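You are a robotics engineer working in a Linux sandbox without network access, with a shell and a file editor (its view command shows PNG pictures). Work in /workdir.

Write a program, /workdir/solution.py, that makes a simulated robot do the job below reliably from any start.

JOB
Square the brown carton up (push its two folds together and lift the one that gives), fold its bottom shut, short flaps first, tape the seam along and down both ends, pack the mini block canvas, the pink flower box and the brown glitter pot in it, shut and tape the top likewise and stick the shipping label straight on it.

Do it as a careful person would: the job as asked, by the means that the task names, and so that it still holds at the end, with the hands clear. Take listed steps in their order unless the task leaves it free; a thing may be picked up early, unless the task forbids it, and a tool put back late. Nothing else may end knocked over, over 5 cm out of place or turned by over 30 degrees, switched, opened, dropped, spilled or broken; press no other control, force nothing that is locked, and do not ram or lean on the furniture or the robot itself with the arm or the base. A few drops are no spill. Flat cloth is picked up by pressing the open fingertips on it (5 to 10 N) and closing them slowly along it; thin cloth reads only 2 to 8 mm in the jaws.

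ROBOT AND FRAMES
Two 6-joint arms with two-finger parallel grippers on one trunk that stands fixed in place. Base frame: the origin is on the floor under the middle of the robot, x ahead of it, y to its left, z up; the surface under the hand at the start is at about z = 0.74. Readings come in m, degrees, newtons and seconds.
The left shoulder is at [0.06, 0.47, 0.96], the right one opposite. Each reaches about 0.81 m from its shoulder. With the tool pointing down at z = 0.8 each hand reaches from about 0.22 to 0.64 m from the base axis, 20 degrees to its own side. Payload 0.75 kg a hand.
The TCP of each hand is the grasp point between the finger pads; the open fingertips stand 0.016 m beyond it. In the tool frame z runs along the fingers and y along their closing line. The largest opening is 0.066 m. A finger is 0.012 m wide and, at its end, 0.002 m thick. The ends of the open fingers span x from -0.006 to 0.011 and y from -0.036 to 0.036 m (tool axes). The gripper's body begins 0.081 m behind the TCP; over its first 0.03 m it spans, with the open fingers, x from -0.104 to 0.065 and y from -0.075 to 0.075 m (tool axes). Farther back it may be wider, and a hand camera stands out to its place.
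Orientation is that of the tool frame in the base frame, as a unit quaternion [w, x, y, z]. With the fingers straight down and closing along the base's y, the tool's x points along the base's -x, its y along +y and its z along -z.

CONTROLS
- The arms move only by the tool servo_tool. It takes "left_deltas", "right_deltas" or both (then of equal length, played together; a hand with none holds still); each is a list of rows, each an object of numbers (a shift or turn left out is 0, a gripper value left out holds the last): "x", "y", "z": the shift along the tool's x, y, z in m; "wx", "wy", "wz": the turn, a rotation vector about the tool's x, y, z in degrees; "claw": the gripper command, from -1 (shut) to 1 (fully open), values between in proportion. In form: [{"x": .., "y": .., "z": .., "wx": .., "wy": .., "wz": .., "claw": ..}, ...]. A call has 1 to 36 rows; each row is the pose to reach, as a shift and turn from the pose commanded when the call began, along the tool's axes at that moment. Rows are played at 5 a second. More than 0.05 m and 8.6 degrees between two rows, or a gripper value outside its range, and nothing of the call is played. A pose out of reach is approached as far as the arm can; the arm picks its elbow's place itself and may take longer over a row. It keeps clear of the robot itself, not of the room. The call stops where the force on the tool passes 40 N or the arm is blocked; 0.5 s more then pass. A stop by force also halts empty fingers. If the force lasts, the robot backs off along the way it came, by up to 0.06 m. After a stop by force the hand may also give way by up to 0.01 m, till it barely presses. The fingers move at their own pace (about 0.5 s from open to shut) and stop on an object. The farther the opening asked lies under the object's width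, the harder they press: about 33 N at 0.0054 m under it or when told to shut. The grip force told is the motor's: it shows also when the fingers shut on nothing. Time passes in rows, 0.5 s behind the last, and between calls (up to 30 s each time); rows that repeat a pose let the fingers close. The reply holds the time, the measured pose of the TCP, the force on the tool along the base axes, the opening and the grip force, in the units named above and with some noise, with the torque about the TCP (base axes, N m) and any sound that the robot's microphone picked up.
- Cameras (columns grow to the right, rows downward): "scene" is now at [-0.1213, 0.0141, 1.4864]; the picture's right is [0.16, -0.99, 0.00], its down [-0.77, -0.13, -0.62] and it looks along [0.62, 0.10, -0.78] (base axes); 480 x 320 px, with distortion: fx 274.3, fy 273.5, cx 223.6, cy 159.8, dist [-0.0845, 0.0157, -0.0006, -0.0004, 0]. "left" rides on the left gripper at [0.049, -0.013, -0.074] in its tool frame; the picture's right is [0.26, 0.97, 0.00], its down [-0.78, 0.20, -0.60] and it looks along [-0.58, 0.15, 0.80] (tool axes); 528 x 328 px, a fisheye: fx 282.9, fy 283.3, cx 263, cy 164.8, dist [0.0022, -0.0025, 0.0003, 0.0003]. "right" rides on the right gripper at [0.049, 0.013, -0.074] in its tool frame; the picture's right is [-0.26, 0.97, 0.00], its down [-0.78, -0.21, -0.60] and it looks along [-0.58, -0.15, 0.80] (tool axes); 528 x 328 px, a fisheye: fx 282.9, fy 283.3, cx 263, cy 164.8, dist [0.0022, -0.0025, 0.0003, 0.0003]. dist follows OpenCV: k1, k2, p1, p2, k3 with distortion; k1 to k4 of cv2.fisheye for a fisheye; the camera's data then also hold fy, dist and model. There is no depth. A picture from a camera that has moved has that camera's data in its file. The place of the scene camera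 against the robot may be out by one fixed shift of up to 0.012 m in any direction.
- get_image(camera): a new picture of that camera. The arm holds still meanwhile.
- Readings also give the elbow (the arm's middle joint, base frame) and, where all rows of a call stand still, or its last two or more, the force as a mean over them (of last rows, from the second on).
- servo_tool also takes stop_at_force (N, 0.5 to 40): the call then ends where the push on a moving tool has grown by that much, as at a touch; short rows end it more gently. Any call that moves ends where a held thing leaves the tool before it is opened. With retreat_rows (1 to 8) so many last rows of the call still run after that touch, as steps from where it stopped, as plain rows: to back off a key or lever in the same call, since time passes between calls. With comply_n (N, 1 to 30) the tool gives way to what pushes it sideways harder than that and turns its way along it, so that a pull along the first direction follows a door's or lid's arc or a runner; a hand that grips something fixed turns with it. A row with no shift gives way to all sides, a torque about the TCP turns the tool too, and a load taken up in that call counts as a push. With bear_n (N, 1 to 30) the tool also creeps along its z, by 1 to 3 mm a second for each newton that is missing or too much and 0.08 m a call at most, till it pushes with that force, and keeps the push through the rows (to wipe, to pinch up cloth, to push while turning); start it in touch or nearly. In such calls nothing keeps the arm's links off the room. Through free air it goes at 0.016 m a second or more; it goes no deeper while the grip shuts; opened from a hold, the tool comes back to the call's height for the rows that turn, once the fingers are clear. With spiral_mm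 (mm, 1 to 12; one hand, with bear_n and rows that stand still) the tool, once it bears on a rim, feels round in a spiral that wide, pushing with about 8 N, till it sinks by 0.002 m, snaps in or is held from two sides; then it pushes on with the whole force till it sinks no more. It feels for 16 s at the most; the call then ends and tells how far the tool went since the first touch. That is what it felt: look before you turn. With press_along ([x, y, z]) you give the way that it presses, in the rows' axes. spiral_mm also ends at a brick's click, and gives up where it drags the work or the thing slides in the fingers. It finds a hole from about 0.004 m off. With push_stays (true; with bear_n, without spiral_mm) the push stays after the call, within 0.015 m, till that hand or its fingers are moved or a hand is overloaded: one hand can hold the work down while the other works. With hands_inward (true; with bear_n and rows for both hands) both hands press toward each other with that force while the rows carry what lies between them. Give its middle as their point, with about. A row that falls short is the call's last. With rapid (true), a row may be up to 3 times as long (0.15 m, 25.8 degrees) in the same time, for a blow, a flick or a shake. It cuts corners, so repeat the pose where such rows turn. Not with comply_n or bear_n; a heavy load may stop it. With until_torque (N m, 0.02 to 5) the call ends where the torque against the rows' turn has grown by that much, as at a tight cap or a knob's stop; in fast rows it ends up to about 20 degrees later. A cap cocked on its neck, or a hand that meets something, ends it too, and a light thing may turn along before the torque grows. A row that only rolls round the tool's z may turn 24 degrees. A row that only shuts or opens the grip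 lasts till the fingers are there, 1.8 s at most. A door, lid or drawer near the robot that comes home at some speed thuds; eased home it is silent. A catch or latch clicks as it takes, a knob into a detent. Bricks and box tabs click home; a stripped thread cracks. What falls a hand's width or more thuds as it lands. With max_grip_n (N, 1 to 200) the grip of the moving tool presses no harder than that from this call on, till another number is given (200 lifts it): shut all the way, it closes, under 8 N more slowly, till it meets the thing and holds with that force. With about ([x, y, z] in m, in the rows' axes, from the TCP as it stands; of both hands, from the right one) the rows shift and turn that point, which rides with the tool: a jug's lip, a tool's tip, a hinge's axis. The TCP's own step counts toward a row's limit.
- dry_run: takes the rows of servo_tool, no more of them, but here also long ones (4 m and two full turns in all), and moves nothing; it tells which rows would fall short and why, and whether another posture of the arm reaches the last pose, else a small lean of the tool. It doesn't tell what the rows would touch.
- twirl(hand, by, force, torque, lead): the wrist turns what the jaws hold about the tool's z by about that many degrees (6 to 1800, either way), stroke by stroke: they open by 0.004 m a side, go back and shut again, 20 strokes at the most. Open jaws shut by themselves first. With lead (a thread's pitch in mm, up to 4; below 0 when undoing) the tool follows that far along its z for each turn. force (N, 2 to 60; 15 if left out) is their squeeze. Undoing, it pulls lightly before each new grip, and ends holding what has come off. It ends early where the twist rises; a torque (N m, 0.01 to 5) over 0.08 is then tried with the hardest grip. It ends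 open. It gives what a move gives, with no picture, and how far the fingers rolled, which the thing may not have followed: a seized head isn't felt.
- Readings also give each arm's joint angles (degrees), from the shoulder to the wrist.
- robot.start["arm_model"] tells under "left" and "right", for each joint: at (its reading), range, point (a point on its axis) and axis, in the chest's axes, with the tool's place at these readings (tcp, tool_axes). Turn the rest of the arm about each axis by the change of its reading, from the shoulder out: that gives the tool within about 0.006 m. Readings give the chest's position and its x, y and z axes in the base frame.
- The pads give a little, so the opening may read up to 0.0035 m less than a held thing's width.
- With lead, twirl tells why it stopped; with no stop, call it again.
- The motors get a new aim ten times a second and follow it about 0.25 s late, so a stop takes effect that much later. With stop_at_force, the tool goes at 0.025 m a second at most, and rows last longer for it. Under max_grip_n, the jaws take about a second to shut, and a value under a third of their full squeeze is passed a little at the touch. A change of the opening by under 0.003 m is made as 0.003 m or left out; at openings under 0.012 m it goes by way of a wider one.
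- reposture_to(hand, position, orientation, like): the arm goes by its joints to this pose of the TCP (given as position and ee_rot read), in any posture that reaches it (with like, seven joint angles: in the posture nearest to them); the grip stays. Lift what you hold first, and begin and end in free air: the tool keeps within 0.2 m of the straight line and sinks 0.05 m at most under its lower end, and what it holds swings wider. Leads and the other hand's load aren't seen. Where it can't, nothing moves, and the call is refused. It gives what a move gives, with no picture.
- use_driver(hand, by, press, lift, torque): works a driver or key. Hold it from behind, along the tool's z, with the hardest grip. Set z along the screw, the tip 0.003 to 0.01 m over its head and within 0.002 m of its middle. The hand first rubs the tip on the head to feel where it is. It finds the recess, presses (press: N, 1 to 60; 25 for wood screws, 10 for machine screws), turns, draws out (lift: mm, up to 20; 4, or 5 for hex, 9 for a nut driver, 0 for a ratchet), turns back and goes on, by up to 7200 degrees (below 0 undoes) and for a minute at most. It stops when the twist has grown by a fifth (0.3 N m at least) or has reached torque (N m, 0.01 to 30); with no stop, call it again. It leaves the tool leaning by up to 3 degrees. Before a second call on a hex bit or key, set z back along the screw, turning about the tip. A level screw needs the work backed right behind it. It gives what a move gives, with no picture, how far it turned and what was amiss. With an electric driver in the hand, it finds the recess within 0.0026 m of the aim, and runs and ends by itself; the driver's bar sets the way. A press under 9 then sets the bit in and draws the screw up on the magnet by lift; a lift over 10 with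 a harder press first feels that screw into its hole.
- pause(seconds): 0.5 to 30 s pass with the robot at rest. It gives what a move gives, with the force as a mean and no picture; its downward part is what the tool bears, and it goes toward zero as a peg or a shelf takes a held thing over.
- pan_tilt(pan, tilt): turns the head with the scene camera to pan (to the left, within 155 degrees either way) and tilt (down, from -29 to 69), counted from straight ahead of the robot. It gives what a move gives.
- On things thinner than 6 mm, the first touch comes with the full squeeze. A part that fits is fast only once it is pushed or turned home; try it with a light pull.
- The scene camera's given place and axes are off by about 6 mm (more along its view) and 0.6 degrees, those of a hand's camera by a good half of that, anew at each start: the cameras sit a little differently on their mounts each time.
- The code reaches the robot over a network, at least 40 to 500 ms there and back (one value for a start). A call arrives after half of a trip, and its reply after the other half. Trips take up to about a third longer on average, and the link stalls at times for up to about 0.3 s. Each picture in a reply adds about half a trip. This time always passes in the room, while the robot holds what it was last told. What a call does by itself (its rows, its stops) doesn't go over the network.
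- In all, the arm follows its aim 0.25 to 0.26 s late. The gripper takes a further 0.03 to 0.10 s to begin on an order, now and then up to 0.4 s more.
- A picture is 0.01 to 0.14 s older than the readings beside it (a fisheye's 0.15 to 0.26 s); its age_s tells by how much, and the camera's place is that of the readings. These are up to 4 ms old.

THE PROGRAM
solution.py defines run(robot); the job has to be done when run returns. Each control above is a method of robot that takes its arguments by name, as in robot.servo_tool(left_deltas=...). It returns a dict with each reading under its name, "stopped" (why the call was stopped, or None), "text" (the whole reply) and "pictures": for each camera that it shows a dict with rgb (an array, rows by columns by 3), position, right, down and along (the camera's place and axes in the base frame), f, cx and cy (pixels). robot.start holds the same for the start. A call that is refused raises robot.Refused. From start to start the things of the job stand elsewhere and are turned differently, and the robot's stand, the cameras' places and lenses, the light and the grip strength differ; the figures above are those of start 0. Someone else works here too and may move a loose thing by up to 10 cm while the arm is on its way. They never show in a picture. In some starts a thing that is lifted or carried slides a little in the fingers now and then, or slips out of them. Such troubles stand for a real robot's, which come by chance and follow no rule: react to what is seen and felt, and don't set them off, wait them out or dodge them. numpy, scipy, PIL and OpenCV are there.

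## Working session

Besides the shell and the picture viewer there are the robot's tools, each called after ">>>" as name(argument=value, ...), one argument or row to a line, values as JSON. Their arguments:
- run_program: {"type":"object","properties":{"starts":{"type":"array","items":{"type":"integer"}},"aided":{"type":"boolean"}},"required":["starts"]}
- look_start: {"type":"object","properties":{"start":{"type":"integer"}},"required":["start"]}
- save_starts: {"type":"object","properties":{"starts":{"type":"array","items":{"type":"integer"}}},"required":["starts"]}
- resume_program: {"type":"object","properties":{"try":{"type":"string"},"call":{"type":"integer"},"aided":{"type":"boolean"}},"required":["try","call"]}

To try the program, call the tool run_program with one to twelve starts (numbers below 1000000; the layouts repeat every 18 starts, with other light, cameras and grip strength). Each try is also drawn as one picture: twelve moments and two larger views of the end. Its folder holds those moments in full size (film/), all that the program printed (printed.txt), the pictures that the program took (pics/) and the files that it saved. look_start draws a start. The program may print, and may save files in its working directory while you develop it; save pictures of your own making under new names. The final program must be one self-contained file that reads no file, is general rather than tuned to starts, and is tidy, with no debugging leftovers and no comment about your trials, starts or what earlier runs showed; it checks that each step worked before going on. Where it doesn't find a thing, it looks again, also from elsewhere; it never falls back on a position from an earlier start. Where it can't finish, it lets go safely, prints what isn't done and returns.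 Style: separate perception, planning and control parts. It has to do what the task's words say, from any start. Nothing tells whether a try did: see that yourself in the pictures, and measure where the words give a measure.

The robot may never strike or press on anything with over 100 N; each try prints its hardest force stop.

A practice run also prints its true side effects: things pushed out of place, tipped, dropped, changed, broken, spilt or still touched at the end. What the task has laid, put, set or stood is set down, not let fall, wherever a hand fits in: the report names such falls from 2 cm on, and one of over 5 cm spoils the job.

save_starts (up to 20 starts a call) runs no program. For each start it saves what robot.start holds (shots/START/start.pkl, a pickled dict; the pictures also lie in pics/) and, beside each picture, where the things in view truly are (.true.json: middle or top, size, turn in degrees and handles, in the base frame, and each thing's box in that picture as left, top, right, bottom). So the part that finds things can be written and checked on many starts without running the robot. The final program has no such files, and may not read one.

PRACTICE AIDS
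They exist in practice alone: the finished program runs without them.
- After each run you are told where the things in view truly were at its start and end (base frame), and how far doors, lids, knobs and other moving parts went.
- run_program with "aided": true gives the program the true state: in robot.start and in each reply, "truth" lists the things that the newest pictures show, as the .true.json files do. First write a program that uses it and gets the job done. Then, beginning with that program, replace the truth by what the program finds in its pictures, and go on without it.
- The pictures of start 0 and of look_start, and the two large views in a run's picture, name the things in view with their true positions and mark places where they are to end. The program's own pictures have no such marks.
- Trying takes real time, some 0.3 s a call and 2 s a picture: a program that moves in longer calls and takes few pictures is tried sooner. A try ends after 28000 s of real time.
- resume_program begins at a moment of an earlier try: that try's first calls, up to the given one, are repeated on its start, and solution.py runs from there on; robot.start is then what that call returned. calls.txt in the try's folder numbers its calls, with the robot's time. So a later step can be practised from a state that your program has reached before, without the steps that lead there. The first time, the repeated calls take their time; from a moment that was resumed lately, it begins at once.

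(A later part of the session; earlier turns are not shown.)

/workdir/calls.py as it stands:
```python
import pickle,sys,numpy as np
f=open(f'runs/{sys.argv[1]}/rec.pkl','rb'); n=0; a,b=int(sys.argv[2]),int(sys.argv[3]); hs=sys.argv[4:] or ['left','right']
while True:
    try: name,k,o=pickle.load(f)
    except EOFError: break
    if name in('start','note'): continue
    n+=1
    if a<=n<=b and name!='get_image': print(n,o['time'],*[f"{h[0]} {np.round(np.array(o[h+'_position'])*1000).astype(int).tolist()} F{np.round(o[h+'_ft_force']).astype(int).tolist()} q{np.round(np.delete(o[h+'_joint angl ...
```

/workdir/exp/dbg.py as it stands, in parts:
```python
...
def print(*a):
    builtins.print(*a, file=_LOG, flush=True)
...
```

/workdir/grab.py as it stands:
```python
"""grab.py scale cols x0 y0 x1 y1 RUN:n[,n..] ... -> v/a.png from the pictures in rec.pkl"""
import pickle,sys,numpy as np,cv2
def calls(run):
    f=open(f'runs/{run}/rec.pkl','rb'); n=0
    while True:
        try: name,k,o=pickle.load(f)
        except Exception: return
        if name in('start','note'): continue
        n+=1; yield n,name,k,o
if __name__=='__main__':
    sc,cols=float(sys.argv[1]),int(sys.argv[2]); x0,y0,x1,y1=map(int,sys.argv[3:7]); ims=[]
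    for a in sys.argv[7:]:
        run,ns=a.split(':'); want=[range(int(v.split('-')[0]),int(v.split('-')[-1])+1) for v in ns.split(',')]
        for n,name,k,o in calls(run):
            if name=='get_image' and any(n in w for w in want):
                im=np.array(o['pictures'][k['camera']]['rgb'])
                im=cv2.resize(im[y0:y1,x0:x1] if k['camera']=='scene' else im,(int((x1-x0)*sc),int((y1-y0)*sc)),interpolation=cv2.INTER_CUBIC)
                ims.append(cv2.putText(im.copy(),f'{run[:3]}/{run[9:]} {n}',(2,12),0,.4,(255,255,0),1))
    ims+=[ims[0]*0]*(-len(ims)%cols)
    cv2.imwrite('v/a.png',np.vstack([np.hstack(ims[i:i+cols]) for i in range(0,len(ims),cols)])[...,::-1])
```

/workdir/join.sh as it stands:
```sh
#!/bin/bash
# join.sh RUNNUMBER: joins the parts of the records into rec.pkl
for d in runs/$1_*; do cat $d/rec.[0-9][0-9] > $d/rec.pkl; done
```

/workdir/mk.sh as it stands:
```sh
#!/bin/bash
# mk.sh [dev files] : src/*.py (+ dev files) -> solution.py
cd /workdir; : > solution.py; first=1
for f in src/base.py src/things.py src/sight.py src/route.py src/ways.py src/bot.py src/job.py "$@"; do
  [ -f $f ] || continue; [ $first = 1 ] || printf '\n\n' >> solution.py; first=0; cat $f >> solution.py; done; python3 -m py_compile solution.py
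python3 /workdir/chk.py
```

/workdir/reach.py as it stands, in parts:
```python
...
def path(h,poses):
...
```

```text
truly, at the end (base frame, m): brown carton middle [0.465, -0.171, 0.797], turned -69.0 degrees; shipping label middle [0.36, -0.209, 0.855], turned -158.0 degrees; red tape gun middle [0.46, -0.507, 0.769], turned 3.0 degrees; brown carton right top flap middle [0.414, -0.27, 0.845], turned to 95.3 degrees (shut 90.0, open 0.0); brown carton right wall middle [0.43, -0.307, 0.797], turned to 87.6 degrees (shut 90.0, open 0.0); brown carton back top flap middle [0.353, -0.22, 0.853], turned to 90.4 degrees (shut 90.0, open 0.0); brown carton back wall middle [0.315, -0.235, 0.797], turned to 92.4 degrees (shut 90.0, open 0.0); label feeder middle [0.571, 0.175, 0.777], turned -90.0 degrees; brown carton front top flap middle [0.427, -0.185, 0.853], turned to 90.5 degrees (shut 90.0, open 0.0); brown carton left top flap middle [0.366, -0.135, 0.843], turned to 98.5 degrees (shut 90.0, open 0.0); brown carton left wall middle [0.35, -0.098, 0.797], turned to 87.6 degrees (shut 90.0, open 0.0)
truly, parts that move: brown carton left bottom flap turns from 90 (shut) to 0 (open) degrees: 0 at the start, 0 to 169.7 on the way, 89.8 at the end; brown carton front bottom flap turns from 90 (shut) to 0 (open) degrees: 0 at the start, -0.4 to 90.5 on the way, 90.1 at the end; brown carton left wall turns from 90 (shut) to 0 (open) degrees: 2 at the start, 2 to 135 on the way, 87.6 at the end; brown carton back bottom flap turns from 90 (shut) to 0 (open) degrees: 0 at the start, -1.4 to 90.5 on the way, 90.1 at the end; brown carton back wall turns from 90 (shut) to 0 (open) degrees: 178 at the start, 45 to 178 on the way, 92.4 at the end; brown carton left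 top flap turns from 90 (shut) to 0 (open) degrees: 0 at the start, 0 to 166.5 on the way, 98.5 at the end; brown carton front top flap turns from 90 (shut) to 0 (open) degrees: 0 at the start, -1.5 to 90.5 on the way, 90.5 at the end; brown carton back top flap turns from 90 (shut) to 0 (open) degrees: 0 at the start, -1.8 to 90.4 on the way, 90.4 at the end
The job is done.

start 234: the program ran to its end; ended at 848 s after 410 calls; force stops 0; side effects: tape gun on the floor; picture: runs/142_start234/film.png
truly, at the start (base frame, m): brown carton middle [0.422, -0.118, 0.742], turned -86.0 degrees; mini block canvas middle [0.333, 0.07, 0.757], turned -72.0 degrees; brown carton inside top [0.373, -0.122, 0.823], turned -86.0 degrees; pink flower box middle [0.364, 0.203, 0.757], turned -141.0 degrees; brown glitter pot middle [0.497, 0.037, 0.76], turned -92.0 degrees; shipping label middle [0.49, 0.184, 0.815], turned -94.0 degrees; label feeder middle [0.516, 0.182, 0.777], turned -94.0 degrees; brown carton left wall middle [0.42, -0.088, 0.748], turned to 2.0 degrees (shut 90.0, open 0.0); brown carton left bottom flap middle [0.328, -0.095, 0.748], turned to 0.0 degrees (shut 90.0, open 0.0); brown carton left top flap middle [0.512, -0.081, 0.748], turned to 0.0 degrees (shut 90.0, open 0.0); brown carton front bottom flap middle [0.326, -0.125, 0.742], turned to 0.0 degrees (shut 90.0, open 0.0); brown carton front top flap middle [0.518, -0.111, 0.742], turned to 0.0 degrees (shut 90.0, open 0.0); brown carton back bottom flap middle [0.339, -0.285, 0.751], turned to 0.0 degrees (shut 90.0, open 0.0); brown carton back wall middle [0.435, -0.278, 0.751], turned to 178.0 degrees (shut 90.0, open 0.0); carton leaflet middle [0.728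, -0.132, 0.873], turned -94.0 degrees; brown carton back top flap middle [0.531, -0.27, 0.751], turned to 0.0 degrees (shut 90.0, open 0.0)
truly, at the end (base frame, m): brown carton middle [0.307, -0.243, 0.876], turned -65.0 degrees; mini block canvas middle [0.381, 0.317, 0.757], turned -110.0 degrees; brown carton inside top [0.381, -0.208, 0.926], turned -65.0 degrees; pink flower box middle [0.364, 0.203, 0.757], turned -141.0 degrees; brown glitter pot middle [0.497, 0.037, 0.76], turned -92.0 degrees; shipping label middle [0.49, 0.184, 0.815], turned -94.0 degrees; brown carton right wall middle [0.43, -0.313, 0.876], turned to 87.6 degrees (shut 90.0, open 0.0); brown carton right bottom flap middle [0.414, -0.276, 0.923], turned to 97.3 degrees (shut 90.0, open 0.0); brown carton front bottom flap middle [0.344, -0.226, 0.932], turned to 90.4 degrees (shut 90.0, open 0.0); brown carton right top flap middle [0.429, -0.313, 0.784], turned to 0.0 degrees (shut 90.0, open 0.0); brown carton back bottom flap middle [0.421, -0.197, 0.932], turned to 90.5 degrees (shut 90.0, open 0.0); label feeder middle [0.516, 0.182, 0.777], turned -94.0 degrees; brown carton front top flap middle [0.307, -0.243, 0.78], turned to 0.6 degrees (shut 90.0, open 0.0); brown carton left bottom flap middle [0.351, -0.147, 0.924], turned to 96.5 degrees (shut 90.0, open 0.0); brown carton back wall middle [0.458, -0.18, 0.876], turned to 92.4 degrees (shut 90.0, open 0.0); brown carton left wall middle [0.336, -0.11, 0.876], turned to 87.6 degrees (shut 90.0, open 0.0)
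truly, parts that move: brown carton left wall turns from 90 (shut) to 0 (open) degrees: 2 at the start, 2 to 135 on the way, 87.6 at the end; brown carton left bottom flap turns from 90 (shut) to 0 (open) degrees: 0 at the start, 0 to 164.2 on the way, 96.5 at the end; brown carton left top flap turns from 90 (shut) to 0 (open) degrees: 0 at the start, 0 to 0 on the way, -0 at the end; brown carton front bottom flap turns from 90 (shut) to 0 (open) degrees: 0 at the start, -0.2 to 90.5 on the way, 90.4 at the end; brown carton front top flap turns from 90 (shut) to 0 (open) degrees: 0 at the start, -0.6 to 0.9 on the way, 0.6 at the end; brown carton back bottom flap turns from 90 (shut) to 0 (open) degrees: 0 at the start, -0.5 to 90.5 on the way, 90.5 at the end; brown carton back wall turns from 90 (shut) to 0 (open) degrees: 178 at the start, 45 to 178 on the way, 92.4 at the end; brown carton back top flap turns from 90 (shut) to 0 (open) degrees: 0 at the start, 0 to 2.9 on the way, 1.1 at the end
Stopped, because the tape gun is nowhere to be seen. Not done: tape the bottom, turn it over, pack the mini block canvas, pack the pink flower box, pack the brown glitter pot, fold the short top flaps, fold the long top flaps, tape the top, take the label, stick the label on.

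start 235: the program ran to its end; ended at 1435 s after 671 calls; force stops 0; side effects: none; picture: runs/142_start235/film.png
truly, at the start (base frame, m): brown carton middle [0.413, -0.122, 0.742], turned -94.0 degrees; mini block canvas middle [0.299, 0.066, 0.757], turned -100.0 degrees; brown carton inside top [0.363, -0.119, 0.823], turned -94.0 degrees; pink flower box middle [0.326, 0.215, 0.757], turned 162.0 degrees; brown glitter pot middle [0.41, 0.093, 0.76], turned -63.0 degrees; shipping label middle [0.556, 0.092, 0.815], turned -69.0 degrees; label feeder middle [0.58, 0.102, 0.777], turned -69.0 degrees; brown carton left bottom flap middle [0.323, -0.086, 0.748], turned to 0.0 degrees (shut 90.0, open 0.0); brown carton front bottom flap middle [0.317, -0.116, 0.742], turned to 0.0 degrees (shut 90.0, open 0.0); brown carton left wall middle [0.415, -0.092, 0.748], turned to 2.0 degrees (shut 90.0, open 0.0); brown carton left top flap middle [0.507, -0.099, 0.748], turned to 0.0 degrees (shut 90.0, open 0.0); brown carton back bottom flap middle [0.306, -0.275, 0.751], turned to 0.0 degrees (shut 90.0, open 0.0); brown carton back wall middle [0.402, -0.282, 0.751], turned to 178.0 degrees (shut 90.0, open 0.0); brown carton front top flap middle [0.509, -0.129, 0.742], turned to 0.0 degrees (shut 90.0, open 0.0); brown carton back top flap middle [0.498, -0.289, 0.751], turned to 0.0 degrees (shut 90.0, open 0.0)
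truly, at the end (base frame, m): brown carton middle [0.458, -0.171, 0.797], turned -68.0 degrees; shipping label middle [0.35, -0.212, 0.855], turned -160.0 degrees; red tape gun middle [0.41, -0.527, 0.769], turned 6.0 degrees; brown carton right top flap middle [0.408, -0.271, 0.844], turned to 97.6 degrees (shut 90.0, open 0.0); brown carton right wall middle [0.424, -0.308, 0.797], turned to 87.6 degrees (shut 90.0, open 0.0); brown carton back top flap middle [0.346, -0.222, 0.853], turned to 90.4 degrees (shut 90.0, open 0.0); brown carton back wall middle [0.308, -0.237, 0.797], turned to 92.4 degrees (shut 90.0, open 0.0); brown carton front top flap middle [0.42, -0.186, 0.853], turned to 90.4 degrees (shut 90.0, open 0.0); brown carton left top flap middle [0.358, -0.137, 0.845], turned to 95.9 degrees (shut 90.0, open 0.0); label feeder middle [0.58, 0.102, 0.777], turned -69.0 degrees; brown carton left wall middle [0.342, -0.1, 0.797], turned to 87.6 degrees (shut 90.0, open 0.0)
truly, parts that move: brown carton left bottom flap turns from 90 (shut) to 0 (open) degrees: 0 at the start, 0 to 168.9 on the way, 89.7 at the end; brown carton front bottom flap turns from 90 (shut) to 0 (open) degrees: 0 at the start, -0.1 to 90.5 on the way, 90 at the end; brown carton left wall turns from 90 (shut) to 0 (open) degrees: 2 at the start, 2 to 135 on the way, 87.6 at the end; brown carton left top flap turns from 90 (shut) to 0 (open) degrees: 0 at the start, 0 to 166.8 on the way, 95.9 at the end; brown carton back bottom flap turns from 90 (shut) to 0 (open) degrees: 0 at the start, -0.4 to 90.5 on the way, 90 at the end; brown carton back wall turns from 90 (shut) to 0 (open) degrees: 178 at the start, 45 to 178 on the way, 92.4 at the end; brown carton front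 top flap turns from 90 (shut) to 0 (open) degrees: 0 at the start, -1.3 to 90.4 on the way, 90.4 at the end; brown carton back top flap turns from 90 (shut) to 0 (open) degrees: 0 at the start, -1.9 to 90.5 on the way, 90.4 at the end
The job is done.
```

```bash
cd /workdir; cat pg.py; for r in 224 232 234; do echo $r; ls runs/142_start$r/pics/*.png | sed 's/.*\///; s/.png//; s/_scene/s/; s/_right/R/; s/_left/L/' | tr '\n' ' '; echo; done; head -3 runs/142_start224/calls.txt; cat runs/142_start224/pics/$(ls runs/142_start224/pics | grep json | tail -1) | head -c 600
```

```text
"""pg.py scale cols RUN:n[,n] ... -> v/a.png from pics/"""
import sys,glob,cv2,numpy as np
sc,cols=float(sys.argv[1]),int(sys.argv[2]); ims=[]
for a in sys.argv[3:]:
    run,ns=a.split(':')
    for n in ns.split(','):
        for f in sorted(glob.glob(f'runs/{run}/pics/{int(n):03d}_*.png')):
            im=cv2.resize(cv2.imread(f),(int(528*sc),int(328*sc)),interpolation=cv2.INTER_AREA)
            ims.append(cv2.putText(im,f'{run[9:]} {n}',(2,12),0,.4,(0,255,255),1))
ims+=[ims[0]*0]*(-len(ims)%cols)
cv2.imwrite('v/a.png',np.vstack([np.hstack(ims[i:i+cols]) for i in range(0,len(ims),cols)]))
224
000L 000R 000s 005s 006s 007s 009R 012R 016R 021R 025R 027R 030R 033R 038L 041L 043L 047L 049L 052L 054L 057L 061s 062s 063s 064s 065s 066s 067s 068s 069s 071L 084s 086L 099s 102s 109s 110s 111s 112s 113s 114s 117s 135s 145s 146s 147s 153s 165s 166s 167s 170s 176s 177s 180s 186s 188s 190s 199s 201s 211s 212s 213s 214s 215s 218s 231s 232s 235s 246s 247s 248s 249s 251s 255s 257R 263s 264R 266s 274s 275s 276s 278s 282s 284s 286R 288s 289s 291R 293s 295R 297s 299R 301s 303R 305s 306s 307s 309s 313s 315R 317s 319R 321s 323R 325s 327R 329s 331R 335s 336s 337s 339s 343s 345R 347s 349R 351s 353R 355s 357R 359s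 361R 365s 366s 367s 369s 373s 375R 377s 379R 381s 383R 385s 387R 389s 391R 395s 
232
000L 000R 000s 005s 006s 007s 009R 012R 016R 021R 027R 031R 033R 036R 041L 044L 046L 050L 052L 055L 057L 060L 064s 065s 066s 067s 068s 069s 070s 071s 072s 074L 087s 089L 101s 103s 109s 110s 111s 112s 113s 114s 116s 121s 122s 123s 124s 125s 126s 129s 151s 160s 161s 162s 167s 180s 181s 182s 185s 191s 192s 195s 201s 203s 205s 213s 215s 225s 226s 227s 228s 229s 232s 245s 246s 249s 260s 261s 262s 263s 265s 269s 271R 277s 278R 279s 283s 284R 297s 298s 300L 303L 306R 309R 312s 313s 314s 316s 320s 322s 324L 327L 330R 333R 335s 336s 337s 338s 342s 354s 355s 357s 361s 363s 365L 368L 371R 374R 376s 377s 378s 380s 384s 386s 388L 391L 394R 397R 399s 400s 401s 403s 407s 409s 411L 414L 417R 420R 422s 
234
000L 000R 000s 005s 006s 007s 009R 012R 016R 020R 026R 030R 032R 035R 040L 043L 045L 049L 051L 054L 057L 059L 064s 065s 066s 067s 068s 069s 070s 071s 072s 074L 087s 089s 095s 096s 097s 098s 099s 100s 103s 123s 133s 134s 135s 141s 154s 155s 156s 159s 165s 166s 169s 175s 177s 179s 186s 188s 198s 199s 200s 201s 202s 205s 218s 219s 222s 233s 234s 235s 236s 237s 241s 254s 255s 257s 261s 263R 269s 270R 271s 275s 276R 287R 290R 292s 294R 303R 322s 325s 328s 329s 330s 332s 336s 338s 340L 343L 346R 349R 352s 360s 361s 363L 366L 369R 372R 374s 375s 376s 378s 382s 384s 386L 389L 392R 395R 397s 398s 399s 401s 405s 407s 409L 412L 415R 418R 420s 421s 422s 424s 428s 430s 432L 435L 438R 441R 443s 
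1 1.2 s pan_tilt
2 3.8 s servo_tool
3 6.8 s servo_tool
{"position": [-0.1177, -0.0157, 1.4916], "right": [-0.1728, -0.985, 0.0], "down": [-0.7322, 0.1284, -0.6689], "along": [0.6588, -0.1156, -0.7433], "f": 292.5, "cx": 223.6, "cy": 159.8, "fy": 291.6, "dist": [-0.0845, 0.0157, -0.0006, -0.0004, 0], "model": "radial", "age_s": 0.034}
```

```bash
cd /workdir && python3 pg.py 0.8 4 142_start224:255,263,264,266,274,282,284,286 142_start232:269,277,278,279,283,297,306,309 142_start234:292,322,325,328 && sed -n '236,252p' runs/142_start224/calls.txt | tr '\n' ';'
```

```text
236 428.4 s servo_tool;237 428.4 s get_image;238 431.8 s servo_tool;239 433.0 s servo_tool;240 437.6 s servo_tool;241 439.0 s servo_tool;242 441.4 s servo_tool;243 444.6 s servo_tool;244 447.8 s servo_tool;245 447.9 s get_image;246 448.1 s get_image;247 448.4 s get_image;248 452.0 s servo_tool;249 452.1 s get_image;250 453.0 s servo_tool;251 454.0 s servo_tool;252 456.6 s servo_tool;
```

View /workdir/v/a.png

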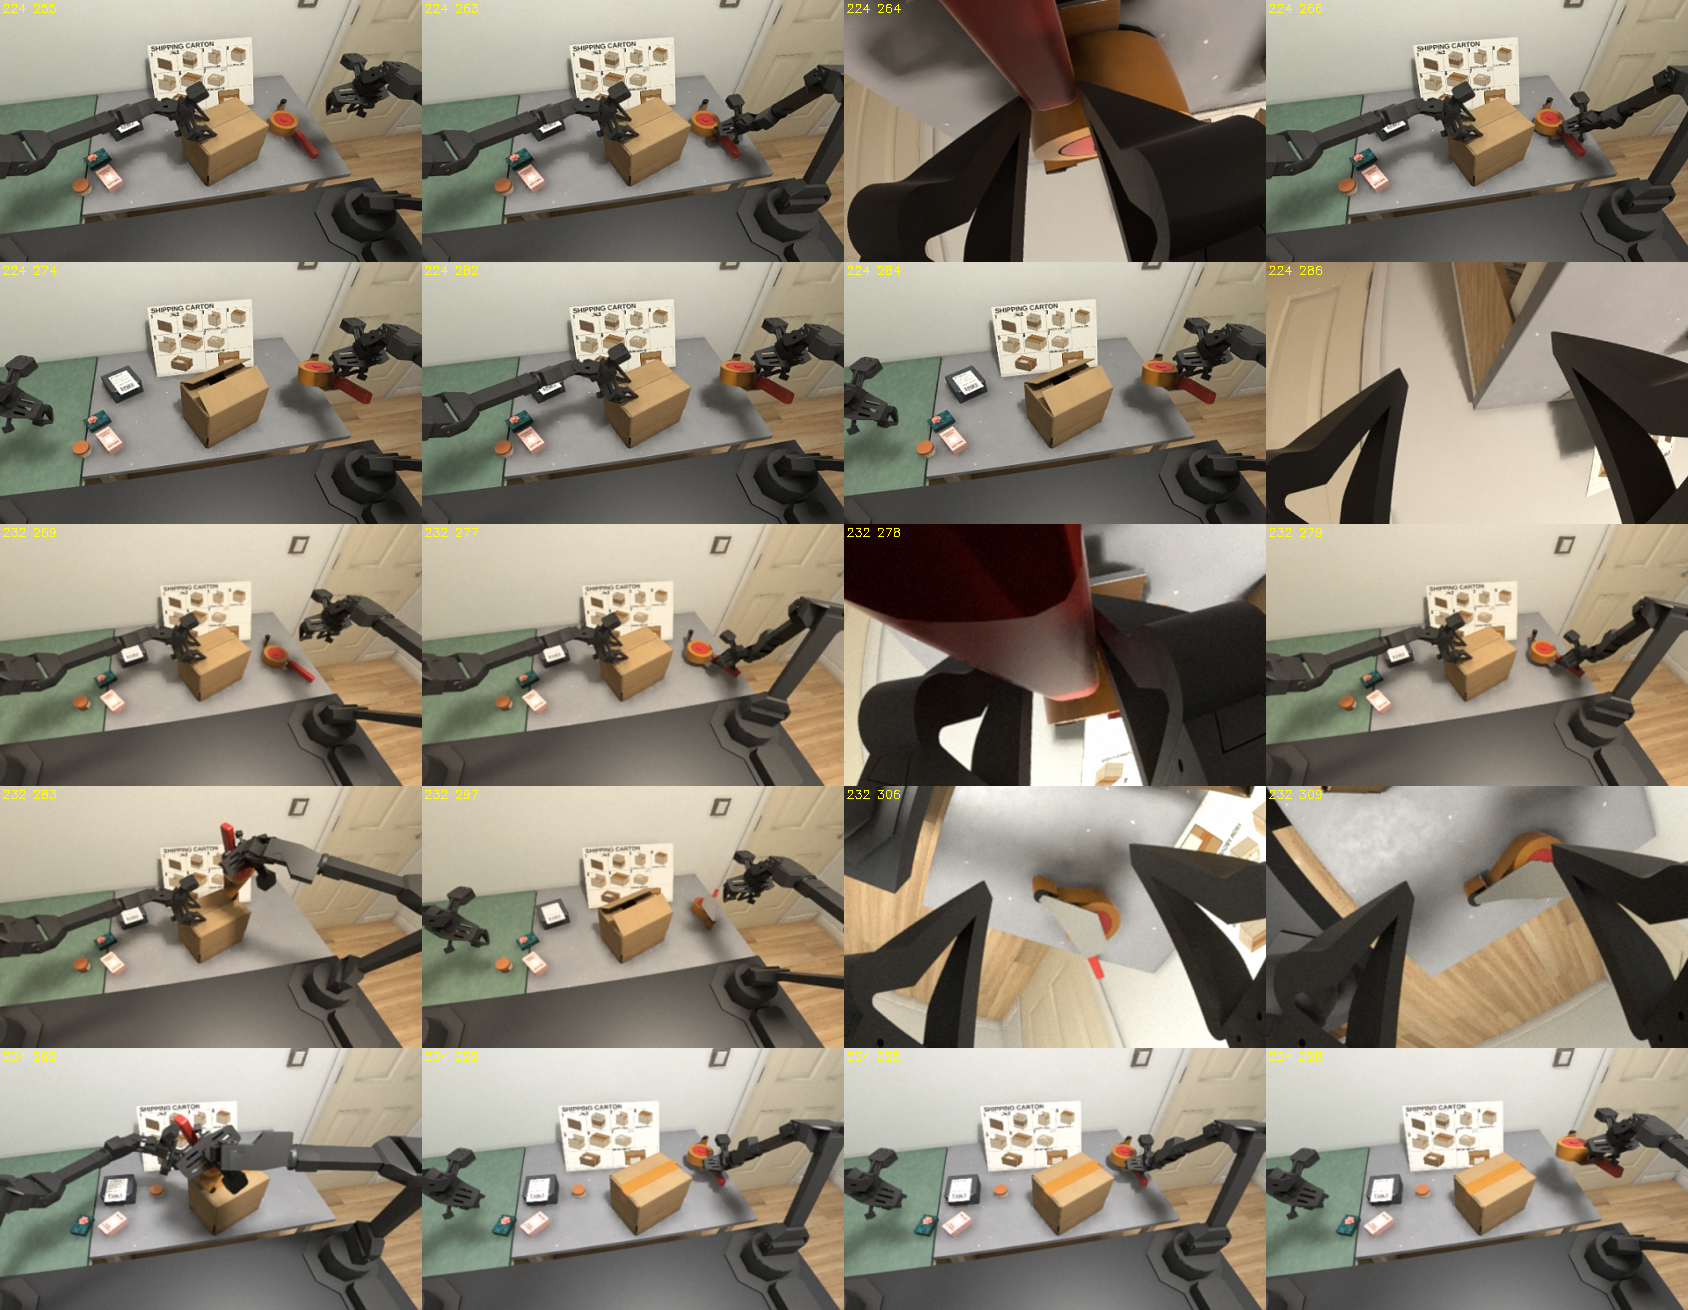

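```bash
cd /workdir && python3 pg.py 1.0 3 142_start232:283,284 142_start234:322,325 142_start224:257,263 && ls runs/142_start232/film; grep -n "SPRINGING =\|STRAINING =" src/*.py; echo 224; sed -n '246,268p' runs/142_start224/calls.txt | tr '\n' ';'; echo; echo 232;  sed -n '256,285p' runs/142_start232/calls.txt | tr '\n' ';'; echo; echo 234; sed -n '302,325p' runs/142_start234/calls.txt | tr '\n' ';'
```

```text
00_0s.png
01_190s.png
02_311s.png
03_411s.png
04_512s.png
05_541s.png
06_583s.png
07_618s.png
08_660s.png
09_702s.png
10_711s.png
11_744s.png
src/bot.py:6:SPRINGING, STRAINING = ("left the tool", 12), ("passed its limit|blocked", 2)
224
246 448.1 s get_image;247 448.4 s get_image;248 452.0 s servo_tool;249 452.1 s get_image;250 453.0 s servo_tool;251 454.0 s servo_tool;252 456.6 s servo_tool;253 456.7 s get_image;254 460.4 s servo_tool;255 460.5 s get_image;256 464.1 s servo_tool;257 464.2 s get_image;258 467.7 s servo_tool;259 467.8 s get_image;260 468.0 s get_image;261 472.9 s servo_tool;262 473.0 s get_image;263 477.9 s servo_tool;264 478.0 s get_image;265 483.0 s servo_tool;266 483.1 s get_image;267 488.0 s servo_tool;268 488.1 s get_image;
232
256 483.3 s get_image;257 483.6 s get_image;258 487.6 s servo_tool;259 488.9 s servo_tool;260 490.0 s servo_tool;261 492.2 s servo_tool;262 494.7 s servo_tool;263 497.1 s servo_tool;264 500.5 s servo_tool;265 501.8 s servo_tool;266 504.1 s servo_tool;267 507.9 s servo_tool;268 511.6 s servo_tool;269 511.8 s get_image;270 512.1 s get_image;271 515.1 s servo_tool;272 515.3 s get_image;273 518.4 s servo_tool;274 521.7 s servo_tool;275 521.9 s get_image;276 525.3 s servo_tool;277 528.0 s servo_tool;278 528.2 s get_image;279 531.1 s servo_tool;280 535.4 s servo_tool;281 535.6 s get_image;282 540.0 s servo_tool;283 540.2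 s get_image;284 540.5 s get_image;285 541.0 s get_image;
234
302 633.7 s servo_tool;303 634.0 s get_image;304 638.3 s servo_tool;305 638.7 s get_image;306 641.8 s servo_tool;307 642.1 s get_image;308 645.2 s servo_tool;309 648.5 s servo_tool;310 648.8 s get_image;311 652.4 s servo_tool;312 654.4 s servo_tool;313 654.8 s get_image;314 657.1 s servo_tool;315 659.8 s servo_tool;316 660.2 s get_image;317 663.1 s servo_tool;318 667.1 s servo_tool;319 667.5 s get_image;320 670.8 s servo_tool;321 672.2 s servo_tool;322 679.1 s servo_tool;323 681.5 s servo_tool;324 683.3 s servo_tool;325 688.9 s servo_tool;
```

View /workdir/v/a.png

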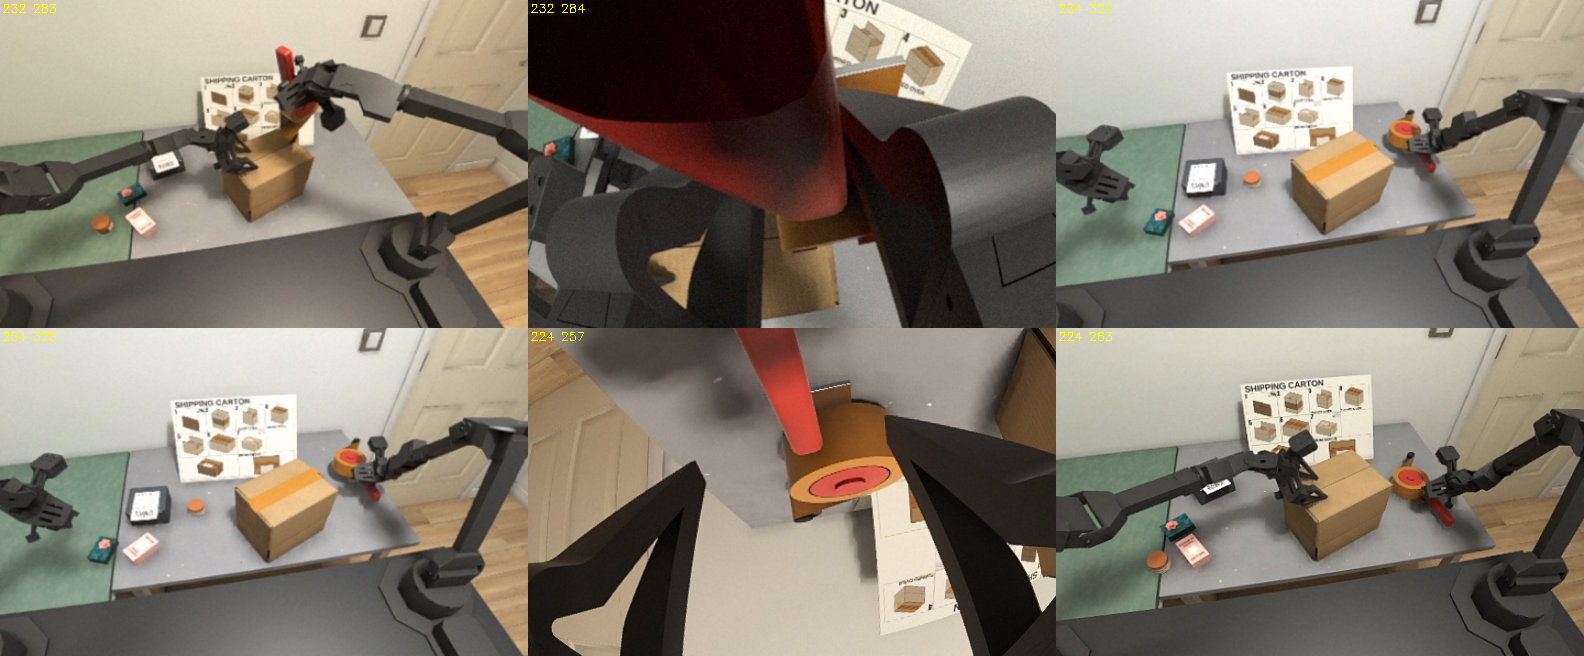

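```bash
cd /workdir; cat dev/_x.py; ./mk.sh dev/dbg.py dev/_x.py; grep -c "STOP short" runs/141*/log.txt runs/140*/log.txt; python3 calls.py 141_start218 296 303 right; python3 calls.py 141_start61 113 119 right
```

```text
TRIES=2
def run(robot):
    j=start(robot); j.do(*ALL[:6])
runs/141_start212/log.txt:0
runs/141_start218/log.txt:1
runs/141_start219/log.txt:0
runs/141_start27/log.txt:1
runs/141_start58/log.txt:2
runs/141_start61/log.txt:1
runs/140_start202/log.txt:0
runs/140_start212/log.txt:0
runs/140_start218/log.txt:0
runs/140_start64/log.txt:0
runs/140_start68/log.txt:0
runs/140_start74/log.txt:0
296 711.9 r [497 -444 860] F[2 0 -7] q[4 11 125 -8 8 11] g53 
297 714.7 r [320 -500 1020] F[8 0 2] q[-8 -31 128 3 63 -8] g53 
299 718.8 r [413 -430 862] F[1 -2 0] q[6 -1 144 62 1 -55] g66 
300 720.6 r [404 -439 841] F[1 -2 1] q[8 2 145 68 -4 -60] g66 
302 723.5 r [497 -440 801] F[-7 1 5] q[5 21 126 57 -4 -51] g53 
303 726.0 r [500 -440 762] F[-9 -1 13] q[5 29 126 16 -10 -9] g53 
113 238.0 r [440 -504 769] F[-10 1 19] q[-10 23 139 -31 -20 14] g22 
114 239.6 r [437 -504 765] F[-5 0 7] q[-11 24 139 -31 -21 14] g53 
115 243.2 r [429 -501 857] F[1 1 -7] q[-10 3 138 -124 -12 108] g53 
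116 244.9 r [460 -541 919] F[2 2 -2] q[-10 -3 136 -131 0 116] g53 
117 249.9 r [325 -497 1024] F[3 0 -5] q[-7 -31 129 2 61 -11] g53 
119 254.5 r [348 -507 848] F[1 2 1] q[-17 -7 155 -86 -15 64] g66 
```

>>> run_program(
  starts=[224,232,234],
  aided=true,
)

```text
start 224: the program ran to its end; ended at 560 s after 308 calls; force stops 0; side effects: none; picture: runs/143_start224/film.png
truly, at the start (base frame, m): brown carton middle [0.398, -0.131, 0.742], turned -56.0 degrees; mini block canvas middle [0.378, 0.075, 0.757], turned 105.0 degrees; brown carton inside top [0.357, -0.159, 0.823], turned -56.0 degrees; pink flower box middle [0.366, 0.199, 0.757], turned 122.0 degrees; brown glitter pot middle [0.486, 0.058, 0.76], turned -24.0 degrees; shipping label middle [0.595, 0.144, 0.815], turned -64.0 degrees; brown carton left bottom flap middle [0.305, -0.158, 0.748], turned to 0.0 degrees (shut 90.0, open 0.0); brown carton left wall middle [0.382, -0.106, 0.748], turned to 2.0 degrees (shut 90.0, open 0.0); brown carton front bottom flap middle [0.318, -0.185, 0.742], turned to 0.0 degrees (shut 90.0, open 0.0); brown carton left top flap middle [0.458, -0.055, 0.748], turned to 0.0 degrees (shut 90.0, open 0.0); brown carton front top flap middle [0.478, -0.078, 0.742], turned to 0.0 degrees (shut 90.0, open 0.0); brown carton back bottom flap middle [0.407, -0.318, 0.751], turned to 0.0 degrees (shut 90.0, open 0.0); brown carton back wall middle [0.487, -0.264, 0.751], turned to 178.0 degrees (shut 90.0, open 0.0); label feeder middle [0.618, 0.155, 0.777], turned -64.0 degrees; brown carton back top flap middle [0.567, -0.211, 0.751], turned to 0.0 degrees (shut 90.0, open 0.0)
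truly, at the end (base frame, m): brown carton middle [0.329, -0.217, 0.876], turned -66.0 degrees; mini block canvas middle [0.462, 0.249, 0.757], turned 31.0 degrees; brown carton inside top [0.404, -0.184, 0.926], turned -66.0 degrees; pink flower box middle [0.366, 0.199, 0.757], turned 122.0 degrees; brown glitter pot middle [0.341, 0.289, 0.76], turned -85.0 degrees; shipping label middle [0.595, 0.144, 0.815], turned -64.0 degrees; brown carton right wall middle [0.45, -0.29, 0.876], turned to 87.7 degrees (shut 90.0, open 0.0); brown carton right bottom flap middle [0.435, -0.252, 0.925], turned to 94.4 degrees (shut 90.0, open 0.0); red tape gun middle [0.477, -0.498, 0.769], turned 1.0 degrees; brown carton front bottom flap middle [0.366, -0.201, 0.932], turned to 90.4 degrees (shut 90.0, open 0.0); brown carton right top flap middle [0.449, -0.29, 0.784], turned to -0.0 degrees (shut 90.0, open 0.0); brown carton back bottom flap middle [0.444, -0.173, 0.932], turned to 90.4 degrees (shut 90.0, open 0.0); brown carton front top flap middle [0.329, -0.217, 0.78], turned to 0.8 degrees (shut 90.0, open 0.0); brown carton left bottom flap middle [0.375, -0.122, 0.923], turned to 97.6 degrees (shut 90.0, open 0.0); brown carton back wall middle [0.481, -0.157, 0.876], turned to 92.3 degrees (shut 90.0, open 0.0); brown carton left wall middle [0.36, -0.084, 0.876], turned to 87.7 degrees (shut 90.0, open 0.0)
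truly, parts that move: brown carton left bottom flap turns from 90 (shut) to 0 (open) degrees: 0 at the start, 0 to 169.2 on the way, 97.6 at the end; brown carton left wall turns from 90 (shut) to 0 (open) degrees: 2 at the start, 2 to 135 on the way, 87.7 at the end; brown carton front bottom flap turns from 90 (shut) to 0 (open) degrees: 0 at the start, -0.1 to 90.5 on the way, 90.4 at the end; brown carton left top flap turns from 90 (shut) to 0 (open) degrees: 0 at the start, 0 to 0 on the way, 0 at the end; brown carton front top flap turns from 90 (shut) to 0 (open) degrees: 0 at the start, -2.3 to 1.1 on the way, 0.8 at the end; brown carton back bottom flap turns from 90 (shut) to 0 (open) degrees: 0 at the start, -0.8 to 90.4 on the way, 90.4 at the end; brown carton back wall turns from 90 (shut) to 0 (open) degrees: 178 at the start, 45 to 178 on the way, 92.3 at the end; brown carton back top flap turns from 90 (shut) to 0 (open) degrees: 0 at the start, 0 to 4.9 on the way, 0.4 at the end

start 232: the program ran to its end; ended at 593 s after 311 calls; force stops 0; side effects: none; picture: runs/143_start232/film.png
truly, at the start (base frame, m): brown carton middle [0.363, -0.181, 0.742], turned -79.0 degrees; mini block canvas middle [0.36, 0.059, 0.757], turned 124.0 degrees; brown carton inside top [0.315, -0.19, 0.823], turned -79.0 degrees; pink flower box middle [0.332, 0.204, 0.757], turned 126.0 degrees; brown glitter pot middle [0.481, 0.001, 0.76], turned 33.0 degrees; shipping label middle [0.555, 0.129, 0.815], turned -73.0 degrees; brown carton left wall middle [0.358, -0.151, 0.748], turned to 2.0 degrees (shut 90.0, open 0.0); brown carton left bottom flap middle [0.267, -0.169, 0.748], turned to 0.0 degrees (shut 90.0, open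 0.0); brown carton front bottom flap middle [0.269, -0.199, 0.742], turned to 0.0 degrees (shut 90.0, open 0.0); brown carton back wall middle [0.394, -0.338, 0.751], turned to 178.0 degrees (shut 90.0, open 0.0); brown carton left top flap middle [0.449, -0.133, 0.748], turned to 0.0 degrees (shut 90.0, open 0.0); brown carton front top flap middle [0.458, -0.162, 0.742], turned to 0.0 degrees (shut 90.0, open 0.0); brown carton back bottom flap middle [0.299, -0.356, 0.751], turned to 0.0 degrees (shut 90.0, open 0.0); brown carton back top flap middle [0.488, -0.319, 0.751], turned to 0.0 degrees (shut 90.0, open 0.0); red tape gun middle [0.418, -0.522, 0.769], turned 24.0 degrees; carton leaflet middle [0.713, -0.241, 0.873], turned -93.0 degrees
truly, at the end (base frame, m): brown carton middle [0.328, -0.217, 0.876], turned -67.0 degrees; mini block canvas middle [0.459, 0.242, 0.757], turned -150.0 degrees; brown carton inside top [0.403, -0.185, 0.926], turned -67.0 degrees; pink flower box middle [0.332, 0.204, 0.757], turned 126.0 degrees; brown glitter pot middle [0.34, 0.322, 0.76], turned 76.0 degrees; shipping label middle [0.555, 0.129, 0.815], turned -73.0 degrees; red tape gun middle [0.413, -0.531, 0.769], turned 17.0 degrees; brown carton right wall middle [0.448, -0.291, 0.876], turned to 87.6 degrees (shut 90.0, open 0.0); brown carton right bottom flap middle [0.433, -0.254, 0.925], turned to 95.2 degrees (shut 90.0, open 0.0); brown carton front bottom flap middle [0.365, -0.201, 0.932], turned to 90.3 degrees (shut 90.0, open 0.0); brown carton right top flap middle [0.447, -0.292, 0.784], turned to 0.0 degrees (shut 90.0, open 0.0); brown carton back bottom flap middle [0.444, -0.175, 0.932], turned to 90.4 degrees (shut 90.0, open 0.0); brown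 carton front top flap middle [0.329, -0.216, 0.78], turned to 0.9 degrees (shut 90.0, open 0.0); brown carton left bottom flap middle [0.376, -0.123, 0.924], turned to 96.2 degrees (shut 90.0, open 0.0); label feeder middle [0.579, 0.136, 0.777], turned -73.0 degrees; brown carton back wall middle [0.481, -0.16, 0.876], turned to 92.4 degrees (shut 90.0, open 0.0)
truly, parts that move: brown carton left wall turns from 90 (shut) to 0 (open) degrees: 2 at the start, 2 to 135 on the way, 87.6 at the end; brown carton left bottom flap turns from 90 (shut) to 0 (open) degrees: 0 at the start, 0 to 165.8 on the way, 96.2 at the end; brown carton front bottom flap turns from 90 (shut) to 0 (open) degrees: 0 at the start, 0 to 90.5 on the way, 90.3 at the end; brown carton back wall turns from 90 (shut) to 0 (open) degrees: 178 at the start, 45 to 178 on the way, 92.4 at the end; brown carton left top flap turns from 90 (shut) to 0 (open) degrees: 0 at the start, 0 to 0 on the way, -0 at the end; brown carton front top flap turns from 90 (shut) to 0 (open) degrees: 0 at the start, -1.6 to 1 on the way, 0.9 at the end; brown carton back bottom flap turns from 90 (shut) to 0 (open) degrees: 0 at the start, 0 to 90.4 on the way, 90.4 at the end; brown carton back top flap turns from 90 (shut) to 0 (open) degrees: 0 at the start, 0 to 4.1 on the way, 0.3 at the end

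start 234: the program ran to its end; ended at 664 s after 318 calls; force stops 0; side effects: none; picture: runs/143_start234/film.png
truly, at the start (base frame, m): brown carton middle [0.422, -0.118, 0.742], turned -86.0 degrees; mini block canvas middle [0.333, 0.07, 0.757], turned -72.0 degrees; brown carton inside top [0.373, -0.122, 0.823], turned -86.0 degrees; pink flower box middle [0.364, 0.203, 0.757], turned -141.0 degrees; brown glitter pot middle [0.497, 0.037, 0.76], turned -92.0 degrees; shipping label middle [0.49, 0.184, 0.815], turned -94.0 degrees; label feeder middle [0.516, 0.182, 0.777], turned -94.0 degrees; brown carton left wall middle [0.42, -0.088, 0.748], turned to 2.0 degrees (shut 90.0, open 0.0); brown carton left bottom flap middle [0.328, -0.095, 0.748], turned to 0.0 degrees (shut 90.0, open 0.0); brown carton left top flap middle [0.512, -0.081, 0.748], turned to 0.0 degrees (shut 90.0, open 0.0); brown carton front bottom flap middle [0.326, -0.125, 0.742], turned to 0.0 degrees (shut 90.0, open 0.0); brown carton front top flap middle [0.518, -0.111, 0.742], turned to 0.0 degrees (shut 90.0, open 0.0); brown carton back bottom flap middle [0.339, -0.285, 0.751], turned to 0.0 degrees (shut 90.0, open 0.0); brown carton back wall middle [0.435, -0.278, 0.751], turned to 178.0 degrees (shut 90.0, open 0.0); carton leaflet middle [0.728, -0.132, 0.873], turned -94.0 degrees; brown carton back top flap middle [0.531, -0.27, 0.751], turned to 0.0 degrees (shut 90.0, open 0.0)
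truly, at the end (base frame, m): brown carton middle [0.306, -0.243, 0.876], turned -65.0 degrees; mini block canvas middle [0.383, 0.319, 0.757], turned 70.0 degrees; brown carton inside top [0.38, -0.208, 0.926], turned -65.0 degrees; pink flower box middle [0.364, 0.203, 0.757], turned -141.0 degrees; brown glitter pot middle [0.497, 0.037, 0.76], turned -92.0 degrees; shipping label middle [0.49, 0.184, 0.815], turned -94.0 degrees; brown carton right wall middle [0.429, -0.313, 0.876], turned to 87.6 degrees (shut 90.0, open 0.0); brown carton right bottom flap middle [0.413, -0.276, 0.923], turned to 97.9 degrees (shut 90.0, open 0.0); brown carton front bottom flap middle [0.343, -0.226, 0.932], turned to 90.4 degrees (shut 90.0, open 0.0); brown carton right top flap middle [0.428, -0.313, 0.784], turned to 0.0 degrees (shut 90.0, open 0.0); label feeder middle [0.516, 0.182, 0.777], turned -94.0 degrees; brown carton back bottom flap middle [0.42, -0.197, 0.932], turned to 90.5 degrees (shut 90.0, open 0.0); red tape gun middle [0.537, -0.507, 0.769], turned -6.0 degrees; brown carton front top flap middle [0.307, -0.242, 0.78], turned to 1.0 degrees (shut 90.0, open 0.0); brown carton left bottom flap middle [0.35, -0.147, 0.923], turned to 98.0 degrees (shut 90.0, open 0.0); brown carton back wall middle [0.457, -0.18, 0.876], turned to 92.4 degrees (shut 90.0, open 0.0)
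truly, parts that move: brown carton left wall turns from 90 (shut) to 0 (open) degrees: 2 at the start, 2 to 135 on the way, 87.6 at the end; brown carton left bottom flap turns from 90 (shut) to 0 (open) degrees: 0 at the start, 0 to 168.4 on the way, 98 at the end; brown carton left top flap turns from 90 (shut) to 0 (open) degrees: 0 at the start, 0 to 0 on the way, -0 at the end; brown carton front bottom flap turns from 90 (shut) to 0 (open) degrees: 0 at the start, -0.2 to 90.5 on the way, 90.4 at the end; brown carton front top flap turns from 90 (shut) to 0 (open) degrees: 0 at the start, -1.2 to 1.5 on the way, 1 at the end; brown carton back bottom flap turns from 90 (shut) to 0 (open) degrees: 0 at the start, -0.6 to 90.5 on the way, 90.5 at the end; brown carton back wall turns from 90 (shut) to 0 (open) degrees: 178 at the start, 45 to 178 on the way, 92.4 at the end; brown carton back top flap turns from 90 (shut) to 0 (open) degrees: 0 at the start, 0 to 3.3 on the way, 0.6 at the end
```

```bash
cd /workdir && cat > t_pc.py <<'EOF'
"""t_pc.py RUN from to: calls with the picture numbers"""
import sys,glob,os
run,a,b=sys.argv[1],int(sys.argv[2]),int(sys.argv[3])
pics=sorted(os.path.basename(f)[:-4] for f in glob.glob(f'runs/{run}/pics/*.png'))[3:]
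k=0; out=[]; on=False; t0=0
for l in open(f'runs/{run}/calls.txt'):
    n,t,_,name=l.split()[:4]
    if name=='get_image': name=pics[k]; k+=1; on=a<=int(name[:3])<=b
    if on: out.append(f"{n}:{name.replace('servo_tool','')}({float(t)-t0:.1f})")
    t0=float(t)
print(' '.join(out))
EOF
python3 t_pc.py 142_start234 303 328; python3 t_pc.py 142_start224 255 274; python3 t_pc.py 142_start232 277 297; python3 - <<'EOF'
from grab import calls
for run,w in (('141_start218',299),('141_start61',116)):
    for n,name,k,o in calls(run):
        if n==w: print([l for l in o['text'].splitlines() if 'reach' in l])
for run in ('141_start27','141_start58'):
    for n,name,k,o in calls(run):
        if 'out of reach' in o['text']: print(run,n,o['right_position'],o['right_joint angles'],o['right_finger_gap'],[l for l in o['text'].splitlines() if 'reach' in l])
EOF
./join.sh 143; n=$(grep "see.*pe gun" runs/143_start234/log.txt | tail -1 | sed 's/.*n=\([0-9]*\).*/\1/'); python3 calls.py 143_start234 $((n-11)) $n right
```

```text
272:303_right(0.4) 273:(2.2) 274:(3.3) 275:(1.5) 276:(1.5) 277:(1.6) 278:(1.7) 279:(1.8) 280:(1.6) 281:(2.9) 282:(2.2) 283:(6.9) 284:(1.6) 285:(2.1) 286:(4.1) 287:(4.2) 288:(2.2) 289:322_scene(0.4) 290:(1.4) 291:(3.0) 292:325_scene(0.4) 293:(1.4) 294:(4.6) 295:328_scene(0.4)
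226:255_scene(0.1) 227:(4.0) 228:257_right(0.1) 229:(1.9) 230:(1.8) 231:(0.8) 232:(1.6) 233:(1.5) 234:263_scene(0.1) 235:264_right(0.2) 236:(2.5) 237:266_scene(0.0) 238:(3.4) 239:(1.2) 240:(4.6) 241:(1.4) 242:(2.4) 243:(3.2) 244:(3.2) 245:274_scene(0.1)
250:277_scene(0.2) 251:278_right(0.3) 252:279_scene(0.3) 253:(5.4) 254:(4.1) 255:(2.3) 256:283_scene(0.2) 257:284_right(0.3) 258:(4.0) 259:(1.3) 260:(1.1) 261:(2.2) 262:(2.5) 263:(2.4) 264:(3.4) 265:(1.3) 266:(2.3) 267:(3.8) 268:(3.7) 269:297_scene(0.2)
["right hand out of reach, approached as far as the arm can: row 11 (row 11: the arm can't take that pose from this posture; short by 0.021 m and 4.0 degrees)"]
['right hand out of reach, approached as far as the arm can: row 3 (row 3: joint 4 at its end (1 is at the shoulder); short by 0.02 m and 5.0 degrees)']
141_start27 277 [0.3631, -0.5846, 0.8869] [-20.3, -11.6, 0.0, 150.8, -68.7, 0.7, 52.1] 0.0659 ["right hand out of reach, approached as far as the arm can: row 14 (row 14: the arm can't take that pose from this posture; short by 0.034 m and 8.0 degrees)"]
141_start58 176 [0.5682, -0.5667, 0.9708] [-10.5, 8.2, 0.0, 115.6, 88.1, -0.7, -60.3] 0.0217 ["right hand out of reach, approached as far as the arm can: row 2 (row 2: the arm can't take that pose from this posture; short by 0.023 m and 6.0 degrees)"]
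141_start58 285 [0.5646, -0.5705, 0.9389] [-11.4, 11.3, 0.0, 116.1, 81.6, 0.2, -57.6] 0.0217 ["right hand out of reach, approached as far as the arm can: row 7 (row 7: the arm can't take that pose from this posture; short by 0.013 m and 3.0 degrees)"]
297 616.3 r [415 -283 1163] F[8 8 1] q[41 -20 107 142 -49 15] g22 
298 620.4 r [415 -283 1163] F[8 9 1] q[41 -20 107 142 -49 15] g22 
299 626.3 r [548 -408 938] F[0 1 -1] q[4 9 124 -42 -14 73] g22 
300 628.5 r [488 -518 823] F[1 0 0] q[-8 16 129 -50 -4 45] g22 
302 630.1 r [490 -517 822] F[-8 -1 1] q[-7 17 129 -52 -3 49] g22 
303 632.3 r [495 -525 791] F[-3 0 1] q[-7 23 128 -3 -9 -1] g22 
304 634.5 r [492 -526 771] F[-8 0 11] q[-8 27 128 -1 -12 -2] g22 
305 636.1 r [492 -525 768] F[-7 0 5] q[-7 27 128 0 -12 -3] g53 
306 641.0 r [477 -520 857] F[0 1 -9] q[-7 10 127 5 11 -9] g53 
307 643.7 r [322 -506 1022] F[8 0 2] q[-11 -31 129 5 62 -16] g53 
```

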